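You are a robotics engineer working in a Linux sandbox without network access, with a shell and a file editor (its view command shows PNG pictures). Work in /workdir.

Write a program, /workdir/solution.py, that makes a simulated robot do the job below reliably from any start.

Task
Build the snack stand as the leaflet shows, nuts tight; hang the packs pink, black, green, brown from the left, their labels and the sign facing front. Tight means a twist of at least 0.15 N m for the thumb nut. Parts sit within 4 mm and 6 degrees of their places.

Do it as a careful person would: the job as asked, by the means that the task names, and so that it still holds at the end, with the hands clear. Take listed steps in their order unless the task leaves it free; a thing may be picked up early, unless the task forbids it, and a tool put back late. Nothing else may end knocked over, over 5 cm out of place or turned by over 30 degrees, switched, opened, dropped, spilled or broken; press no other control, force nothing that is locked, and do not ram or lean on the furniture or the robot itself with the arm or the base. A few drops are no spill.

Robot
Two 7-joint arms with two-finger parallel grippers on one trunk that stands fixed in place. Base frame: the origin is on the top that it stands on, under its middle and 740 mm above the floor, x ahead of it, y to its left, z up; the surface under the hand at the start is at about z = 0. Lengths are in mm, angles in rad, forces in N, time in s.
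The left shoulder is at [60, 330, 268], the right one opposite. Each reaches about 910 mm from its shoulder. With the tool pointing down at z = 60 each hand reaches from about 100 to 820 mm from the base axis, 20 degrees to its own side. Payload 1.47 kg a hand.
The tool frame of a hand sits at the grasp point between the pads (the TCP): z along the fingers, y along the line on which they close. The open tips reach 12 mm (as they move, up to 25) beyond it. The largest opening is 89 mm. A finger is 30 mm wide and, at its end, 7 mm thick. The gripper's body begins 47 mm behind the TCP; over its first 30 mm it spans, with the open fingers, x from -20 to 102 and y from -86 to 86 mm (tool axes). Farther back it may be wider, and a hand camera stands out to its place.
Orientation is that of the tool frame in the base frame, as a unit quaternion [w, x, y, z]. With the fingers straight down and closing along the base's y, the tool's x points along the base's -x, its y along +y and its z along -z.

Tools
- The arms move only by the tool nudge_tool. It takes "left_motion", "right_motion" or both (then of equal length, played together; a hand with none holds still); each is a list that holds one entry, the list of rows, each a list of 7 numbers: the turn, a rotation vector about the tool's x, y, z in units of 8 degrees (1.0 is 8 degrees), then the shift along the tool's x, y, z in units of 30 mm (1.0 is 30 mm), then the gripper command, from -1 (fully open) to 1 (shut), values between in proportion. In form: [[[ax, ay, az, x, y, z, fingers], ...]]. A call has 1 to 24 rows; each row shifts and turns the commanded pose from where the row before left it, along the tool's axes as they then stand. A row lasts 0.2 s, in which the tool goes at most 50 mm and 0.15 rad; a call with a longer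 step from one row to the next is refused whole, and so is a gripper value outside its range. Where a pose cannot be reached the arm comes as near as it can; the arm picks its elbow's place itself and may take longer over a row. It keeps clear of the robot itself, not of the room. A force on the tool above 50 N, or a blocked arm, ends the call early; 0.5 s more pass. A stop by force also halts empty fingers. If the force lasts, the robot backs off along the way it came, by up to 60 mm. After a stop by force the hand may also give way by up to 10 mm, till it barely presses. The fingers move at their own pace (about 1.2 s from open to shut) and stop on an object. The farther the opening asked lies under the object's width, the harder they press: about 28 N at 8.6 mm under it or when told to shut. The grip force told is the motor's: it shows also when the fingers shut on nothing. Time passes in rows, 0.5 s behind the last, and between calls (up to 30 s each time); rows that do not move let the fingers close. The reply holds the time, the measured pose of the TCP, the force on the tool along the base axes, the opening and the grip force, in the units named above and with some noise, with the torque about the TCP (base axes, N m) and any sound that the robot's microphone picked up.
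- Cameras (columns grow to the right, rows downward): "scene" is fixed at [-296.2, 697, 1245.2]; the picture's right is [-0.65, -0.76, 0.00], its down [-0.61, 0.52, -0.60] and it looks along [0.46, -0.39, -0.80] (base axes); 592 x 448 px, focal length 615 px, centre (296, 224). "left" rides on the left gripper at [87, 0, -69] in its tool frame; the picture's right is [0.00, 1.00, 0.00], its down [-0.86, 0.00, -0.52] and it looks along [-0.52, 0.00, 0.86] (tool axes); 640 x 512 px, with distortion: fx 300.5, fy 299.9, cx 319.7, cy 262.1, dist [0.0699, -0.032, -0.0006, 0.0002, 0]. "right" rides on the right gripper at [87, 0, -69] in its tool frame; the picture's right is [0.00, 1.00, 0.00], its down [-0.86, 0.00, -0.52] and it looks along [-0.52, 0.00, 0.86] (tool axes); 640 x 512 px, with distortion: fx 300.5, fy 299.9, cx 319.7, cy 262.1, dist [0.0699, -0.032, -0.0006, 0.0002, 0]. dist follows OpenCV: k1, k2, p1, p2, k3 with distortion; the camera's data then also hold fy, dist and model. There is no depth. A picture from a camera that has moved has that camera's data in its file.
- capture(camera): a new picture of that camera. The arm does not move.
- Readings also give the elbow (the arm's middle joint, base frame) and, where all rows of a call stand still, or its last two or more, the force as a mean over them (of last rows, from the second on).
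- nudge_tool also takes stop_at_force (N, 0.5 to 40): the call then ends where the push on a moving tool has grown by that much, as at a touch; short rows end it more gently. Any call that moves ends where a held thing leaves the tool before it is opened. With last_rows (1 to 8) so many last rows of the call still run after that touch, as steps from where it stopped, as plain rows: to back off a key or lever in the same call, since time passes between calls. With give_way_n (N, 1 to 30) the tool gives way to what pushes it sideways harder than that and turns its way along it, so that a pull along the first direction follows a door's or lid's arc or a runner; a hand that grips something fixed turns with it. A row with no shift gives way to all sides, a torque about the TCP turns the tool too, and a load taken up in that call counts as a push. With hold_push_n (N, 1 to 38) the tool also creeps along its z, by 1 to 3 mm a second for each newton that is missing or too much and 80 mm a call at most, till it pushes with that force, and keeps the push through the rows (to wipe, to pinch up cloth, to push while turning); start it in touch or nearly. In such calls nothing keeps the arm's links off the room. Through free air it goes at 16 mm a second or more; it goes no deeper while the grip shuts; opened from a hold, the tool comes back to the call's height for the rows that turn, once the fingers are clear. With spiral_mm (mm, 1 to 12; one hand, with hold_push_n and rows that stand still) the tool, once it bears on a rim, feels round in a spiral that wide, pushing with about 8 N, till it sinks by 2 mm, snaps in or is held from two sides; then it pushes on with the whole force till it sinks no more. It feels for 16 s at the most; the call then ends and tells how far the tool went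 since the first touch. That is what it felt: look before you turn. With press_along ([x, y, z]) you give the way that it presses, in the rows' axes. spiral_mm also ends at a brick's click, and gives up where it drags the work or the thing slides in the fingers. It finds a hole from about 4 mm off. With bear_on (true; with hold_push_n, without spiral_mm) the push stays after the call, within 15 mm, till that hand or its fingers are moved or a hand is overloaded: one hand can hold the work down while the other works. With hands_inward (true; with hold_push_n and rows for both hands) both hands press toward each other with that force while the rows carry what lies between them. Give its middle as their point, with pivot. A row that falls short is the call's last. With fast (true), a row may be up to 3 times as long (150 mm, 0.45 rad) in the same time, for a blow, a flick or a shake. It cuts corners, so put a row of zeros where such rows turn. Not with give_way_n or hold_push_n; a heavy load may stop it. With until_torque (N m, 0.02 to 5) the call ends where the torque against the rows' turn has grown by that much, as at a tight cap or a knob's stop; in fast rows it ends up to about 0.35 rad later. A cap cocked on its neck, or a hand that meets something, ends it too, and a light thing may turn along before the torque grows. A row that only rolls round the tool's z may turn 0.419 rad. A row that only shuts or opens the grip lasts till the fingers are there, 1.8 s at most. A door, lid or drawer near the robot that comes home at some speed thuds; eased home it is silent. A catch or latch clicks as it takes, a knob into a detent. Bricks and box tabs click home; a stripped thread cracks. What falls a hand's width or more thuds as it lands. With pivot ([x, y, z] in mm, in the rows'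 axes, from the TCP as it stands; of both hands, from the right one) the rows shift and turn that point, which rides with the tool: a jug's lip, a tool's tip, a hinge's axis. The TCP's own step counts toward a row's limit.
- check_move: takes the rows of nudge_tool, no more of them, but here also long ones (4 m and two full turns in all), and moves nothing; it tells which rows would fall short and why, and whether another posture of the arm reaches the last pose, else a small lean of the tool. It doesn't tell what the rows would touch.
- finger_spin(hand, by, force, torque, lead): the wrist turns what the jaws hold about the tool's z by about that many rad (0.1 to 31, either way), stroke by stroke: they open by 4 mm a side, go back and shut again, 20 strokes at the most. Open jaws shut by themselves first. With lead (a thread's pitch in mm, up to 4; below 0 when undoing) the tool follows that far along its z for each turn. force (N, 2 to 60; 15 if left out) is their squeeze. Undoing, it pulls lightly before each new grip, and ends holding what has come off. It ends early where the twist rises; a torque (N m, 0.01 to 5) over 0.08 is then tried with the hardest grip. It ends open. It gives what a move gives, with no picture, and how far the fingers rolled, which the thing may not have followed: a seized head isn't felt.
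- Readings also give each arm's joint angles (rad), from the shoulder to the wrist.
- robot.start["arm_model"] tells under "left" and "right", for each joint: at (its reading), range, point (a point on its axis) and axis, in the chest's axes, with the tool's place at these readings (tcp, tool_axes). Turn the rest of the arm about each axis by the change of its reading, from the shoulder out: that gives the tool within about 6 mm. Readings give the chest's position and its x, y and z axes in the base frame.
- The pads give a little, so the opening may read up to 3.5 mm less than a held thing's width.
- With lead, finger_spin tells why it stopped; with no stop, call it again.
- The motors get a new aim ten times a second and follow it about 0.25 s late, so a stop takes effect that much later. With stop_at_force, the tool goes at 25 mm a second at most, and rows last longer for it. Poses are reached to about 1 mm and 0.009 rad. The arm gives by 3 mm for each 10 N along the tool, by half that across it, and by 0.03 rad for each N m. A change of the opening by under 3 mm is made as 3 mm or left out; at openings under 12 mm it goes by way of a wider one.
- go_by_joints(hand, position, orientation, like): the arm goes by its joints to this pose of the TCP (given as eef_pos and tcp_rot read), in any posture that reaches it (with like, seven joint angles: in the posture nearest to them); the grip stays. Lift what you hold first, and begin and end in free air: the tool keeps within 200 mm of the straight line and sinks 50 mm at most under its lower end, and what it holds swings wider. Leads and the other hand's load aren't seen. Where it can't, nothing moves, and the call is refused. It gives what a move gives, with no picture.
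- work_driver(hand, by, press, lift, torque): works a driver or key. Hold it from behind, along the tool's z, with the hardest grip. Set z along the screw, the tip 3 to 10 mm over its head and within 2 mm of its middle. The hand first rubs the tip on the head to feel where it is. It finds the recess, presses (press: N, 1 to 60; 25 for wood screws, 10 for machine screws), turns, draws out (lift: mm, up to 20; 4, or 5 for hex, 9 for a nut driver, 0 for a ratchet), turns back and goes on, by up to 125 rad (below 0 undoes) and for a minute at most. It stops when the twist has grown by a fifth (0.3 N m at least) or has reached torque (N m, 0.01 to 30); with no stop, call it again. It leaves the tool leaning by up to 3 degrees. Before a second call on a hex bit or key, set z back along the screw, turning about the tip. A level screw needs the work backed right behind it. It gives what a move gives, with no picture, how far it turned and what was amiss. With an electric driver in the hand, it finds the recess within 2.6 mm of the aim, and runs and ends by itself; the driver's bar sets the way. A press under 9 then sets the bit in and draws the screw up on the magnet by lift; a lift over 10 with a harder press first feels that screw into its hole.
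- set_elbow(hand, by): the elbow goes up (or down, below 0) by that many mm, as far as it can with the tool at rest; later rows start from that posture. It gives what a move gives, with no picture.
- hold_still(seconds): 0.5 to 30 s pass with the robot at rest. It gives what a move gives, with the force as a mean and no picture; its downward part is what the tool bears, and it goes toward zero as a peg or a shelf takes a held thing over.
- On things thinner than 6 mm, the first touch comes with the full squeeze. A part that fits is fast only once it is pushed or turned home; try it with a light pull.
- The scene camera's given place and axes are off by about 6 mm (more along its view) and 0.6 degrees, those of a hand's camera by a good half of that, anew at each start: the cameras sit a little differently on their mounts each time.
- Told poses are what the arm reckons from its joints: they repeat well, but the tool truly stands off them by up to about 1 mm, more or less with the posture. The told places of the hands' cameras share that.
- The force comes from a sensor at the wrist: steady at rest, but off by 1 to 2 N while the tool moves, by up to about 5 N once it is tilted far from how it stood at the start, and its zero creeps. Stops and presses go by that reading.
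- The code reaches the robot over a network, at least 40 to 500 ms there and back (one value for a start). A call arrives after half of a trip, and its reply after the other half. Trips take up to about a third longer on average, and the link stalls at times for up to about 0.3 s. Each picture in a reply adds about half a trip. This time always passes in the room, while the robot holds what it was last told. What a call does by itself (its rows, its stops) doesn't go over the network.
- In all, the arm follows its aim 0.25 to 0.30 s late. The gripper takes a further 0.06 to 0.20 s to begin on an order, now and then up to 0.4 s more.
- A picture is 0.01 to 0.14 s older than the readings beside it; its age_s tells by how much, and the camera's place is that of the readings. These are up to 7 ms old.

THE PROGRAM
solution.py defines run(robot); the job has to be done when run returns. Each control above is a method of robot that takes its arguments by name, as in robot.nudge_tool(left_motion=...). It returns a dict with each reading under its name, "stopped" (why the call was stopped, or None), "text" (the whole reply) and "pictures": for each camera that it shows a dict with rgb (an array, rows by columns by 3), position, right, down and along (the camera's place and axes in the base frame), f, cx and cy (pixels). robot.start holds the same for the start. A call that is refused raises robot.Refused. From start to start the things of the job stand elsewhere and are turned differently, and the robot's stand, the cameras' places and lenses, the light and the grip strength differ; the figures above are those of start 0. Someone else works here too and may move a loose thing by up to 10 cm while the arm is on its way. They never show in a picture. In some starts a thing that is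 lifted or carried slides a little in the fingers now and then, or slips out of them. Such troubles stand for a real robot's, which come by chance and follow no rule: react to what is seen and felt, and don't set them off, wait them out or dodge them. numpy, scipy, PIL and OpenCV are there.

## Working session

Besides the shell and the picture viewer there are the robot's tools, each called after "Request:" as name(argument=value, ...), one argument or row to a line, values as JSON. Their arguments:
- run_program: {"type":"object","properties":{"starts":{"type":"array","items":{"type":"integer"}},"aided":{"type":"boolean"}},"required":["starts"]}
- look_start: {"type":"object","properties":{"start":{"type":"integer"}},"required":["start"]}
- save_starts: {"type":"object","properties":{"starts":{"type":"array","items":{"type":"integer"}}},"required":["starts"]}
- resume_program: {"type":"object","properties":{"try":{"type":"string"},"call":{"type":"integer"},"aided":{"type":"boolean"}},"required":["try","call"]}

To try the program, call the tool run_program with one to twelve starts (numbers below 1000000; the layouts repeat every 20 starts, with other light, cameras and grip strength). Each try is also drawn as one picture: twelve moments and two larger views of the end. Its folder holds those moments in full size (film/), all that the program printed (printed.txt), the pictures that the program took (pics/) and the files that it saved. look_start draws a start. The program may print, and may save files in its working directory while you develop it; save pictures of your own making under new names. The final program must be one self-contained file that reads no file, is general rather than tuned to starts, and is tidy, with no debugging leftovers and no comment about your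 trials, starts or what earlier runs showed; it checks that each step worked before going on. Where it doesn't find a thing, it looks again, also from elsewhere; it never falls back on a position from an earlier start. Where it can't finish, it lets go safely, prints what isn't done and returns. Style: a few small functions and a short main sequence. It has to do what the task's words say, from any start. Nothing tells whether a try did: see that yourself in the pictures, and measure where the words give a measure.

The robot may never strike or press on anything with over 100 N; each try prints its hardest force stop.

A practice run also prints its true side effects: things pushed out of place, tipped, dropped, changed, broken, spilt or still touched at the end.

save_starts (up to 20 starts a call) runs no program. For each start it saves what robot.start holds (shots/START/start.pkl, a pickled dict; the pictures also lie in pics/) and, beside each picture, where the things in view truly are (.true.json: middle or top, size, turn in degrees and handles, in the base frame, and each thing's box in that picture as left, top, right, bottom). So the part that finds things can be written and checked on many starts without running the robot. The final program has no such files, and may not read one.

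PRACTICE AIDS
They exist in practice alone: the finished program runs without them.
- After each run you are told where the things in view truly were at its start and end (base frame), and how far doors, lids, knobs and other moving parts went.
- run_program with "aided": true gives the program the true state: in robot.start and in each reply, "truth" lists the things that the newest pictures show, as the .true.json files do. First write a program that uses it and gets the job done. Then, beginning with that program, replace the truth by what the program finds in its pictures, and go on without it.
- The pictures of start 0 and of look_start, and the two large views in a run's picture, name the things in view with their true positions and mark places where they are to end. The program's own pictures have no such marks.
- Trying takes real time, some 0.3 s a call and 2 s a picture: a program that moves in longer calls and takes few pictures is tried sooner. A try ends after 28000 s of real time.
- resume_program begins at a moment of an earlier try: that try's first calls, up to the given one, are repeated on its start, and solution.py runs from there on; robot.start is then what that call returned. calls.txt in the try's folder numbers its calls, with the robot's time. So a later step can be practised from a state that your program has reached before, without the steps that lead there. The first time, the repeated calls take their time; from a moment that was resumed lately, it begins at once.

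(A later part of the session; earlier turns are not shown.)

```bash
cd /workdir && ls -la . src runs && wc -l src/*.py *.py
```

```text
.:
total 80
drwxr-xr-x  8 agent agent 4096 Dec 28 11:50 .
drwxr-xr-x 22 root  root  4096 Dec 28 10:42 ..
-rw-r--r--  1 agent agent 3068 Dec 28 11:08 ba.py
-rw-r--r--  1 agent agent 2210 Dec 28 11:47 devlib.py
-rw-r--r--  1 agent agent 3302 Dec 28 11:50 dims.py
-rw-r--r--  1 agent agent 1776 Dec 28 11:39 dry.py
-rw-r--r--  1 agent agent 1862 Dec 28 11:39 exp.py
-rw-r--r--  1 agent agent  788 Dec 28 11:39 expbase.py
-rw-r--r--  1 agent agent 3512 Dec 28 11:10 fingerfit.py
drwxr-xr-x  2 agent agent 4096 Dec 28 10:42 pics
drwxr-xr-x 36 agent agent 4096 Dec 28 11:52 runs
drwxr-xr-x 22 agent agent 4096 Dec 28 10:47 shots
-rw-r--r--  1 agent agent  297 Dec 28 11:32 solution.py
drwxr-xr-x  2 agent agent 4096 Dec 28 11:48 src
drwxr-xr-x  3 agent agent 4096 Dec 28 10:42 start0
drwxr-xr-x  2 agent agent 4096 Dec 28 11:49 tmp
-rw-r--r--  1 agent agent  531 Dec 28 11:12 tri.py
-rw-r--r--  1 agent agent  700 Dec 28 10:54 v.py

runs:
total 144
drwxr-xr-x 36 agent agent 4096 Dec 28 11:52 .
drwxr-xr-x  8 agent agent 4096 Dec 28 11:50 ..
drwxr-xr-x  3 agent agent 4096 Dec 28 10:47 002_start1
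drwxr-xr-x  4 agent agent 4096 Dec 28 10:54 003_start12
drwxr-xr-x  4 agent agent 4096 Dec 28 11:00 004_start5
drwxr-xr-x  4 agent agent 4096 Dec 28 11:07 005_start10
drwxr-xr-x  4 agent agent 4096 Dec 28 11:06 005_start7
drwxr-xr-x  4 agent agent 4096 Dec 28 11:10 006_start10
drwxr-xr-x  4 agent agent 4096 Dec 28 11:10 006_start12
drwxr-xr-x  4 agent agent 4096 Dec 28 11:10 006_start5
drwxr-xr-x  4 agent agent 4096 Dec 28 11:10 006_start7
drwxr-xr-x  4 agent agent 4096 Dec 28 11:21 007_start12
drwxr-xr-x  4 agent agent 4096 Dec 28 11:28 008_start12
drwxr-xr-x  4 agent agent 4096 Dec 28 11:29 009_start100
drwxr-xr-x  4 agent agent 4096 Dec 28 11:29 009_start101
drwxr-xr-x  4 agent agent 4096 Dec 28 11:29 009_start102
drwxr-xr-x  4 agent agent 4096 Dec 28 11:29 009_start103
drwxr-xr-x  4 agent agent 4096 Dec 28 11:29 009_start104
drwxr-xr-x  4 agent agent 4096 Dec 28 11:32 009_start105
drwxr-xr-x  4 agent agent 4096 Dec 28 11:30 009_start107
drwxr-xr-x  4 agent agent 4096 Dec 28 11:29 009_start108
drwxr-xr-x  4 agent agent 4096 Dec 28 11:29 009_start109
drwxr-xr-x  4 agent agent 4096 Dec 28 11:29 009_start111
drwxr-xr-x  4 agent agent 4096 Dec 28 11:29 009_start114
drwxr-xr-x  4 agent agent 4096 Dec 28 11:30 009_start117
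drwxr-xr-x  3 agent agent 4096 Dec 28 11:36 010_start105
drwxr-xr-x  3 agent agent 4096 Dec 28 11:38 011_start105
drwxr-xr-x  4 agent agent 4096 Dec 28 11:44 012_start100
drwxr-xr-x  4 agent agent 4096 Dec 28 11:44 012_start101
drwxr-xr-x  4 agent agent 4096 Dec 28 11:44 012_start102
drwxr-xr-x  4 agent agent 4096 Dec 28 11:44 012_start103
drwxr-xr-x  4 agent agent 4096 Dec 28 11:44 012_start104
drwxr-xr-x  4 agent agent 4096 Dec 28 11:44 012_start109
drwxr-xr-x  4 agent agent 4096 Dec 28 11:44 012_start114
drwxr-xr-x  4 agent agent 4096 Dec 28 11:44 012_start117
drwxr-xr-x  3 agent agent 4096 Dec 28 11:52 013_start14

src:
total 72
drwxr-xr-x 2 agent agent  4096 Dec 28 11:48 .
drwxr-xr-x 8 agent agent  4096 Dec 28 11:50 ..
-rw-r--r-- 1 agent agent  1704 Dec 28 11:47 a_geom.py
-rw-r--r-- 1 agent agent  8435 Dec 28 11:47 b_cam.py
-rw-r--r-- 1 agent agent 10143 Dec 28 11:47 c_world.py
-rw-r--r-- 1 agent agent  9765 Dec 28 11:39 d_arm.py
-rw-r--r-- 1 agent agent  3596 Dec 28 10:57 dev0.py
-rw-r--r-- 1 agent agent  6587 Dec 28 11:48 e_fit.py
-rw-r--r-- 1 agent agent  1661 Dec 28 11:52 f_parts.py
-rw-r--r-- 1 agent agent  1363 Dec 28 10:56 kin0.py
-rw-r--r-- 1 agent agent  2503 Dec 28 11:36 zdev.py
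   72 src/a_geom.py
  165 src/b_cam.py
  191 src/c_world.py
  188 src/d_arm.py
   63 src/dev0.py
  115 src/e_fit.py
   22 src/f_parts.py
   24 src/kin0.py
   36 src/zdev.py
   44 ba.py
   32 devlib.py
   43 dims.py
   26 dry.py
   35 exp.py
   14 expbase.py
   54 fingerfit.py
    7 solution.py
   12 tri.py
   15 v.py
 1158 total
```

```bash
cd /workdir && cat src/a_geom.py src/b_cam.py src/c_world.py
```

```text
import itertools

import cv2
import numpy as np
from scipy import ndimage
from scipy.optimize import least_squares
from scipy.spatial import ConvexHull
from scipy.spatial.distance import cdist
from scipy.spatial.transform import Rotation

X, Y, Z = np.eye(3)


# ---------------------------------------------------------------- poses (4 x 4, mm)

def frame(rot=np.eye(3), at=(0, 0, 0)):
    pose = np.eye(4)
    pose[:3, :3], pose[:3, 3] = rot, at
    return pose


def shift(x=0.0, y=0.0, z=0.0):
    return frame(at=(x, y, z))


def turn(axis, degrees):
    return frame(Rotation.from_rotvec(np.radians(degrees) * np.asarray(axis, float)).as_matrix())


def twist(six):
    """The pose for a shift (mm) and a rotation vector (degrees)."""
    return frame(Rotation.from_rotvec(np.radians(six[3:6])).as_matrix(), six[:3])


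def untwist(pose):
    return np.r_[pose[:3, 3], np.degrees(Rotation.from_matrix(pose[:3, :3]).as_rotvec())]


def inv(pose):
    return frame(pose[:3, :3].T, -pose[:3, :3].T @ pose[:3, 3])


def apply(pose, points):
    return np.asarray(points, float) @ pose[:3, :3].T + pose[:3, 3]


def flat(at, yaw=0.0):
    return frame(at=at) @ turn(Z, yaw)


def yaw_of(pose):
    return np.degrees(np.arctan2(pose[1, 0], pose[0, 0]))


def unit(vector):
    return vector / np.maximum(np.linalg.norm(vector, axis=-1, keepdims=True), 1e-9)


def norm(vector):
    return np.linalg.norm(vector, axis=-1)


def wrap(degrees):
    return (degrees + 180) % 360 - 180


DOWN = turn(Y, 180)


def pointing(at, yaw=0.0, pitch=0.0, roll=0.0):
    """A tool pose. At 0, 0, 0 it points down, with its camera on the robot's side."""
    return flat(at, yaw) @ DOWN @ turn(Y, pitch) @ turn(X, roll)


# ---------------------------------------------------------------- pictures

MOUNT = frame(Rotation.from_euler("ZXY", [90, -31.12, 0], degrees=True).as_matrix(), (86.7, 0, -69.2))


def tip_reach(opening):
    """How far the fingertips lie beyond the TCP."""
    return np.sqrt(55 ** 2 - (opening / 2 - 8.9) ** 2) - 30


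class Picture:
    """A picture of a hand camera, with the lens and the place of the hand."""

    def __init__(self, data, tcp, opening, mount):
        self.rgb = np.ascontiguousarray(data["rgb"], np.uint8)
        left, _, right = np.linalg.svd(np.c_[data["right"], data["down"], data["along"]])
        self.tool = frame(left @ right @ MOUNT[:3, :3].T, tcp)
        self.pose = self.tool @ mount
        self.opening = opening
        self.focal = np.array([data["f"], data.get("fy", data["f"])])
        self.centre = np.array([data["cx"], data["cy"]])
        self.dist = np.array(data.get("dist", np.zeros(5)), float)
        some = self.rgb.reshape(-1, 3)[::7].astype(np.float32)
        grey = some[(np.ptp(some, axis=1) < 0.3 * some.max(1)) & (np.abs(some.max(1) - 142) < 73)]
        self.even = self.rgb / (np.median(grey, 0) if len(grey) > 500 else np.float32(135))
        self.screens = [(self.tool, solid) for solid in finger_solids(opening)]

    def distort(self, plane):
        k1, k2, p1, p2, k3 = self.dist
        x, y = plane[..., 0], plane[..., 1]
        r2 = np.minimum(x * x + y * y, 2.2)
        gain = 1 + r2 * (k1 + r2 * (k2 + r2 * k3))
        return np.stack([x * gain + 2 * p1 * x * y + p2 * (r2 + 2 * x * x),
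                         y * gain + p1 * (r2 + 2 * y * y) + 2 * p2 * x * y], -1)

    def pixels(self, points):
        local = (np.asarray(points, float) - self.pose[:3, 3]) @ self.pose[:3, :3]
        return self.distort(local[..., :2] / np.maximum(local[..., 2:], 1.0)) * self.focal + self.centre

    def local_rays(self, pixels):
        seen = (np.asarray(pixels, float) - self.centre) / self.focal
        plane = seen.copy()
        for _ in range(6):
            plane += seen - self.distort(plane)
        return unit(np.concatenate([plane, np.ones_like(plane[..., :1])], -1))

    def rays(self, pixels):
        return self.local_rays(pixels) @ self.pose[:3, :3].T

    def at_height(self, pixels, z):
        rays = self.rays(pixels)
        return self.pose[:3, 3] + rays * (z - self.pose[2, 3]) / np.minimum(rays[..., 2:], -1e-3)


def sample(image, pixels):
    """The image's values (last axis: its channels) between its pixels."""
    spots = np.asarray(pixels, np.float32).reshape(len(pixels), -1, 2)
    values = cv2.remap(image, spots, None, cv2.INTER_LINEAR, borderMode=cv2.BORDER_REPLICATE)
    return values.reshape(*np.shape(pixels)[:-1], -1)


def find_edges(image, pixels, normals, reach, tint=None):
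    """Where the tint (or any colour) changes most steeply along each normal: the offsets (px) and the steps' heights."""
    offsets = np.arange(-reach - 1.5, reach + 1.51, 0.5)
    along = normals[:, ::-1] * [-1, 1]
    profile = sum(sample(image, (pixels + side * along)[:, None] + offsets[:, None] * normals[:, None])
                  for side in (-1, 0, 1)) / 3
    slope = (profile[:, :-4] + profile[:, 1:-3] - profile[:, 3:-1] - profile[:, 4:]) / 1.3
    slope = 2.5 * norm(slope) if tint is None else slope @ np.asarray(tint, float)
    offsets, rows = offsets[2:-2], np.arange(len(pixels))
    best = (np.tanh(slope) * np.exp(-0.5 * (offsets / reach) ** 2)).argmax(1)
    for _ in range(3):
        best = np.clip(best, 1, len(offsets) - 2)
        before, peak, after = (slope[rows, best + step] for step in (-1, 0, 1))
        found = offsets[best] + 0.5 * np.clip(0.5 * (before - after) / np.minimum(before - 2 * peak + after, -1e-6), -1, 1)
        best = best + np.argmax([before, peak, after], 0) - 1
    return found, peak


# ---------------------------------------------------------------- calibration of a hand camera

FINGER_EDGES = (  # from, to (x, y from the pad, z from the tip), outward, number of points
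    ((15.5, 3, -1.9), (15.4, 6, -1.8), Z, 4),
    ((16.4, 6.3, -1.9), (16.6, 6.4, -17.8), Y, 10),
    ((8.5, 13.3, -18.2), (8.4, 13.55, -38.5), Y, 12),
    ((11.3, 0.73, -0.8), (-11.7, 0.63, -1.2), -Y, 10),
    ((-13.9, 0.64, -4), (-14.3, 0.6, -34.1), -Y, 12),
)


def finger_outline(picture):
    """Points on the fingers' outline (base frame) with their normals in the picture."""
    points, normals = [], []
    for start, end, outward, count in FINGER_EDGES:
        for mirror in ((1, 1, 1), (1, -1, 1)):
            line = (np.linspace(start, end, count) + (0, picture.opening / 2, tip_reach(picture.opening))) * mirror
            pixels = picture.pixels(apply(picture.tool, line))
            normal = unit(pixels[-1] - pixels[0])[::-1] * [-1, 1]
            away = picture.pixels(apply(picture.tool, line[0] + outward * mirror)) - pixels[0]
            points.append(apply(picture.tool, line))
            normals.append(np.tile(normal * np.sign(normal @ away), (count, 1)))
    return np.vstack(points), np.vstack(normals)


def shared_spots(pictures):
    """Rays (camera axes) to spots that two of the pictures share: first, second, ray, ray."""
    sift, found, pairs = cv2.SIFT_create(2000, contrastThreshold=0.02, enable_precise_upscale=True), [], []
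    for picture in pictures:
        spots, codes = sift.detectAndCompute(cv2.cvtColor(picture.rgb, cv2.COLOR_RGB2GRAY), None)
        found.append((picture.local_rays([spot.pt for spot in spots]), codes))
    for i, j in itertools.combinations(range(len(pictures)), 2):
        one, two = pictures[i].pose, pictures[j].pose
        for best, second in cv2.BFMatcher().knnMatch(found[i][1], found[j][1], 2):
            if best.distance < 0.7 * second.distance:
                a, b = found[i][0][best.queryIdx], found[j][0][best.trainIdx]
                system, gap = np.c_[one[:3, :3] @ a, -two[:3, :3] @ b], two[:3, 3] - one[:3, 3]
                depths = np.linalg.lstsq(system, gap, rcond=None)[0]
                if norm(system @ depths - gap) < 14 and 150 < depths.min() and depths.max() < 800:
                    pairs.append(np.r_[i, j, a, b])
    return np.reshape(pairs, (-1, 8))


def calibrate(finger_pictures, scene_pictures):
    """The camera's place on the hand, from the fingers' outline and from spots seen out of several poses."""
    spots = shared_spots(scene_pictures)
    first, second = spots[:, 0].astype(int), spots[:, 1].astype(int)
    tools = np.array([picture.tool for picture in scene_pictures])

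    def mount_all(error):
        for picture in finger_pictures + scene_pictures:
            picture.pose = picture.tool @ MOUNT @ twist(error)

    def contrast(error):
        mount_all(error)
        total = 0.0
        for picture, (points, normals) in zip(finger_pictures, outlines):
            outer, inner = (sample(picture.even, picture.pixels(points) + side * normals).mean(1) for side in (2, -2))
            total += np.clip(outer - inner, -0.3, 0.3).sum()
        return total

    def misfit(error):
        mount_all(error)
        edges = [(((picture.pixels(points) - target) * normals).sum(1) + error[6]) * weight
                 for picture, (points, normals), (target, weight) in zip(finger_pictures, outlines, targets)]
        poses = tools @ MOUNT @ twist(error)
        a = np.einsum("nij,nj->ni", poses[first, :3, :3], spots[:, 2:5])
        b = np.einsum("nij,nj->ni", poses[second, :3, :3], spots[:, 5:8])
        gap = unit(poses[first, :3, 3] - poses[second, :3, 3])
        skew = (np.cross(a, b) * gap).sum(1) / np.hypot(norm(np.cross(a, gap)), norm(np.cross(b, gap)))
        return np.concatenate(edges + [300 * skew, error / [20, 20, 20, 2, 2, 2, 3]])

    outlines = [finger_outline(picture) for picture in finger_pictures]
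    steps = np.arange(-9, 9.1, 1.5)
    error = max((np.r_[x, y, 2 * z, 0, 0, 0, 0] for x in steps for y in steps for z in steps[3:-3]), key=contrast)
    for reach in (5, 3, 2):
        mount_all(error)
        targets = []
        for picture, (points, normals) in zip(finger_pictures, outlines):
            offsets, step = find_edges(picture.even, picture.pixels(points), normals, reach, (-1.5, -1.5, -1.5))
            targets.append((picture.pixels(points) + offsets[:, None] * normals, np.clip(step, 0, 1)))
        error = least_squares(misfit, error, loss="cauchy", f_scale=reach / 4).x
    mount_all(error)
    return MOUNT @ twist(error)


# ---------------------------------------------------------------- solids and clearance

class Solid:
    """A convex body: its corners, the planes of its faces and its edges."""

    def __init__(self, corners):
        self.corners = np.array(corners, float)
        hull = ConvexHull(self.corners)
        planes, face = np.unique(hull.equations.round(4), axis=0, return_inverse=True)
        pairs = [(i, j) for i, others in enumerate(hull.neighbors) for j in others if face[i] < face[j]]
        self.normals, self.offsets = planes[:, :3], planes[:, 3]
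        self.edges = self.corners[[np.intersect1d(*hull.simplices[[i, j]]) for i, j in pairs]]
        self.edge_faces = face[np.array(pairs)]

    def entry(self, eye, points):
        """How far along the way from the eye to each point the ray enters the body (1: at the point; inf: never)."""
        height, rate = self.normals @ eye + self.offsets, (points - eye) @ self.normals.T
        crossing = -height / np.where(np.abs(rate) < 1e-9, 1e-9, rate)
        enter, leave = np.where(rate < 0, crossing, 0).max(1), np.where(rate >= 0, crossing, np.inf).min(1)
        return np.where(enter < leave, enter, np.inf)

    def outline(self, eye, spacing):
        """Points about so far apart on the body's outline as the eye sees it, and the outward direction at each."""
        front = (self.normals @ eye + self.offsets > 0)[self.edge_faces]
        edges = self.edges[front[:, 0] != front[:, 1]]
        way = edges[:, 1] - edges[:, 0]
        ends = np.r_[0, np.cumsum(norm(np.cross(way, unit(edges.mean(1) - eye))))]
        count = max(10, int(ends[-1] / spacing))
        index, part = np.divmod(np.interp((np.arange(count) + 0.5) * ends[-1] / count, ends, np.arange(len(ends))), 1)
        index = index.astype(int)
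        points = edges[index, 0] + way[index] * part[:, None]
        outward = unit(np.cross(way[index], points - eye))
        return points, outward * np.sign(((points - self.corners.mean(0)) * outward).sum(1, keepdims=True))


def box(x0, x1, y0, y1, z0, z1):
    return Solid(list(itertools.product((x0, x1), (y0, y1), (z0, z1))))


def rod(start, end, radius, sides=20):
    axis = unit(np.subtract(end, start))
    across = unit(np.cross(axis, X if abs(axis[0]) < 0.7 else Y))
    angles = np.linspace(0, 2 * np.pi, sides, endpoint=False)[:, None]
    ring = radius * (np.cos(angles) * across + np.sin(angles) * np.cross(axis, across))
    return Solid(np.vstack([ring + start, ring + end]))


def disc(x, y, z, radius):
    return rod((x, y, z - 0.1), (x, y, z), radius)


def joined(*solids):
    return Solid(np.vstack([solid.corners for solid in solids]))


def mirrored(*solids, flip=(1, -1, 1)):
    return [*solids] + [Solid(solid.corners * flip) for solid in solids]


def finger_solids(opening):
    """The fingers, their links and the gripper's body, in the tool frame."""
    gap, tip = opening / 2, tip_reach(opening)
    root = box(-15, 15, gap + 3, gap + 20, tip - 52, tip - 39)
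    return [box(-38, 38, -60, 60, -150, -66)] + mirrored(
        box(-16, 16, gap, gap + 7, tip - 39, tip), box(-11, 11, gap + 7, gap + 13.5, tip - 50, tip - 13),
        joined(root, box(-15, 15, gap + 12, gap + 34, tip - 69, tip - 55)), joined(root, box(-15, 15, 12, 44, -90, -70)))


def hand_balls(opening):
    """The gripper and its camera as balls (x, y, z, radius) in the tool frame."""
    gap, tip = opening / 2, tip_reach(opening)
    side = [(x, gap + y, tip - z, 1.0) for x in (-15, -7.5, 0, 7.5, 15) for y in (1, 6) for z in (1, 7, 14, 24, 37)]
    side += [(x, gap + 9.5, tip - z, 4.0) for x in (-7, 7) for z in (17, 27, 37)]
    side += [(x, gap + y, tip - z, 9.0) for x in (-8, 8) for y, z in ((12, 46), (19, 54), (26, 62), (18, 78))]
    side += [(0, 30, -82, 30.0), (0, 22, -115, 34.0), (88, 10, -76, 21.0)]
    middle = [(0, 0, -75, 32.0), (0, 0, -110, 40.0), (0, 0, -150, 44.0), (68, 0, -100, 14.0), (50, 0, -122, 14.0)]
    return np.array(side + [(x, -y, z, r) for x, y, z, r in side] + middle)


def balls_on(solids, spacing=12.0):
    """Points (radius 0) spread through the solids' boxes."""
    points = []
    for solid in solids:
        axes = [np.linspace(low, high, int((high - low) / spacing) + 2) for low, high in zip(solid.corners.min(0), solid.corners.max(0))]
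        points += list(itertools.product(*axes, [0.0]))
    return np.array(points)


def placed(pose, balls):
    return np.c_[apply(pose, balls[:, :3]), balls[:, 3]]


class Room:
    """What the arms must not touch, as named sets of boxes."""

    def __init__(self):
        self.boxes = {}

    def put(self, name, pose, solids):
        halves = [np.ptp(solid.corners, axis=0) / 2 for solid in solids]
        self.boxes[name] = [(pose @ frame(at=solid.corners.min(0) + half), half) for solid, half in zip(solids, halves)]

    def remove(self, name):
        self.boxes.pop(name, None)

    def clearance(self, balls, ignore=()):
        """The gap between each ball and the nearest box."""
        centres = balls[..., :3]
        low, high = centres.reshape(-1, 3).min(0) - 110, centres.reshape(-1, 3).max(0) + 110
        gaps = np.full(centres.shape[:-1], 110.0)
        for name, boxes in self.boxes.items():
            for pose, half in boxes if name not in ignore else ():
                reach = np.abs(pose[:3, :3]) @ half
                if (pose[:3, 3] + reach > low).all() and (pose[:3, 3] - reach < high).all():
                    outside = np.abs((centres - pose[:3, 3]) @ pose[:3, :3]) - half
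                    gaps = np.minimum(gaps, norm(np.maximum(outside, 0)) + np.minimum(outside.max(-1), 0))
        return gaps - balls[..., 3]


# ---------------------------------------------------------------- arm kinematics

def between(start, end, step=45.0, angle=8.0):
    """Poses along the straight way from start (left out) to end."""
    spin, way = untwist(inv(start) @ end)[3:], end[:3, 3] - start[:3, 3]
    count = int(max(1, np.ceil(norm(way) / step), np.ceil(norm(spin) / angle)))
    return [frame(at=way * k / count) @ start @ twist(np.r_[0, 0, 0, spin * k / count]) for k in range(1, count + 1)]


class Chain:
    """The joints of one arm. All methods work on many postures at once."""

    def __init__(self, model, chest):
        self.zero, self.limits = np.array(model["at"]), np.array(model["range"])
        self.points, self.axes = apply(chest, model["point"]), unit(np.array(model["axis"]) @ chest[:3, :3].T)
        left, _, right = np.linalg.svd(np.array(model["tool_axes"]).T)
        self.tool = chest @ frame(left @ right, model["tcp"])

    def forward(self, joints):
        """The tool's poses and the joints' points and axes."""
        rot, at, points, axes = np.tile(np.eye(3), (len(joints), 1, 1)), np.zeros((len(joints), 3)), [], []
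        for point, axis, angles in zip(self.points, self.axes, (joints - self.zero).T[..., None, None]):
            points.append(rot @ point + at)
            axes.append(rot @ axis)
            cross = np.cross(np.eye(3), axis)
            rot = rot @ (np.eye(3) + np.sin(angles) * cross + (1 - np.cos(angles)) * (cross @ cross))
            at = points[-1] - rot @ point
        poses = np.tile(np.eye(4), (len(joints), 1, 1))
        poses[:, :3, :3], poses[:, :3, 3] = rot, at
        return poses @ self.tool, np.stack(points, 1), np.stack(axes, 1)

    def solve(self, pose, joints, steps=8, weights=np.ones(7)):
        """The postures nearest to these that reach the pose, and which of them got there."""
        joints = np.array(joints, float)
        for _ in range(steps):
            tools, points, axes = self.forward(joints)
            error = np.c_[(pose[:3, 3] - tools[:, :3, 3]) / 300,
                          Rotation.from_matrix(pose[:3, :3] @ tools[:, :3, :3].transpose(0, 2, 1)).as_rotvec()]
            if np.abs(error).max() < 2e-3:
                break
            slope = np.concatenate([np.cross(axes, tools[:, None, :3, 3] - points) / 300, axes], 2) * weights[:, None]
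            change = (slope @ np.linalg.solve(slope.transpose(0, 2, 1) @ slope + 1e-3 * np.eye(6), error[..., None]))
            joints += change[..., 0] * weights / np.maximum(1, np.abs(change).max(1) / 0.5)
        return joints, np.abs(error).max(1) < 4e-3

    def slack(self, joints):
        return np.minimum(joints - self.limits[:, 0], self.limits[:, 1] - joints).min(-1)

    def postures(self, pose):
        """Different postures for one pose, within the joints' ranges."""
        way = pose[:3, 3] - 150 * pose[:3, 2] - self.points[0]
        heading = np.arctan2(way[1], way[0]) * np.sign(self.axes[0, 2])
        seeds = [(heading + swing, -0.3, -swing, 2.1, wrist, 1.3, 0)
                 for swing in (0, -0.25, 0.25, -0.5, 0.5, -0.8, 0.8, -1.1, 1.1) for wrist in (0, -1.2, 1.2)]
        joints, reached = self.solve(pose, seeds, 30, np.array([0.15, 1, 1, 1, 1, 1, 1]))
        joints[:, ::2] = np.radians(wrap(np.degrees(joints[:, ::2])))
        joints = joints[reached & (self.slack(joints) > 0.03) & (np.abs(joints[:, 4]) < 2.2) & (joints[:, 5] > 0)]
        return joints[np.unique(np.round(joints / 0.15), axis=0, return_index=True)[1]]

    def balls(self, joints, hand):
        """Balls for the upper arm (first four), the forearm and wrist (next seven) and the hand."""
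        tools, points, axes = self.forward(joints)
        shoulder, top, elbow, wrist, flange = (points[:, k] for k in (1, 2, 3, 4, 6))
        root = wrist + axes[:, 4] * ((elbow - wrist) * axes[:, 4]).sum(1, keepdims=True)
        links = [(shoulder + (top - shoulder) * part, 58) for part in (0.35, 0.65, 0.9)] + [(elbow, 68)]
        links += [(root + (wrist - root) * part, radius) for part, radius in ((0.15, 52), (0.35, 48), (0.55, 46), (0.78, 50))]
        links += [(wrist, 58), (flange + 80 * -tools[:, :3, 2], 50), (flange + 30 * -tools[:, :3, 2], 44)]
        arm = np.stack([np.c_[centre, np.full(len(joints), radius)] for centre, radius in links], 1)
        centres = np.einsum("nij,kj->nki", tools[:, :3, :3], hand[:, :3]) + tools[:, None, :3, 3]
        return np.concatenate([arm, np.dstack([centres, np.tile(hand[:, 3], (len(joints), 1))])], 1)
```

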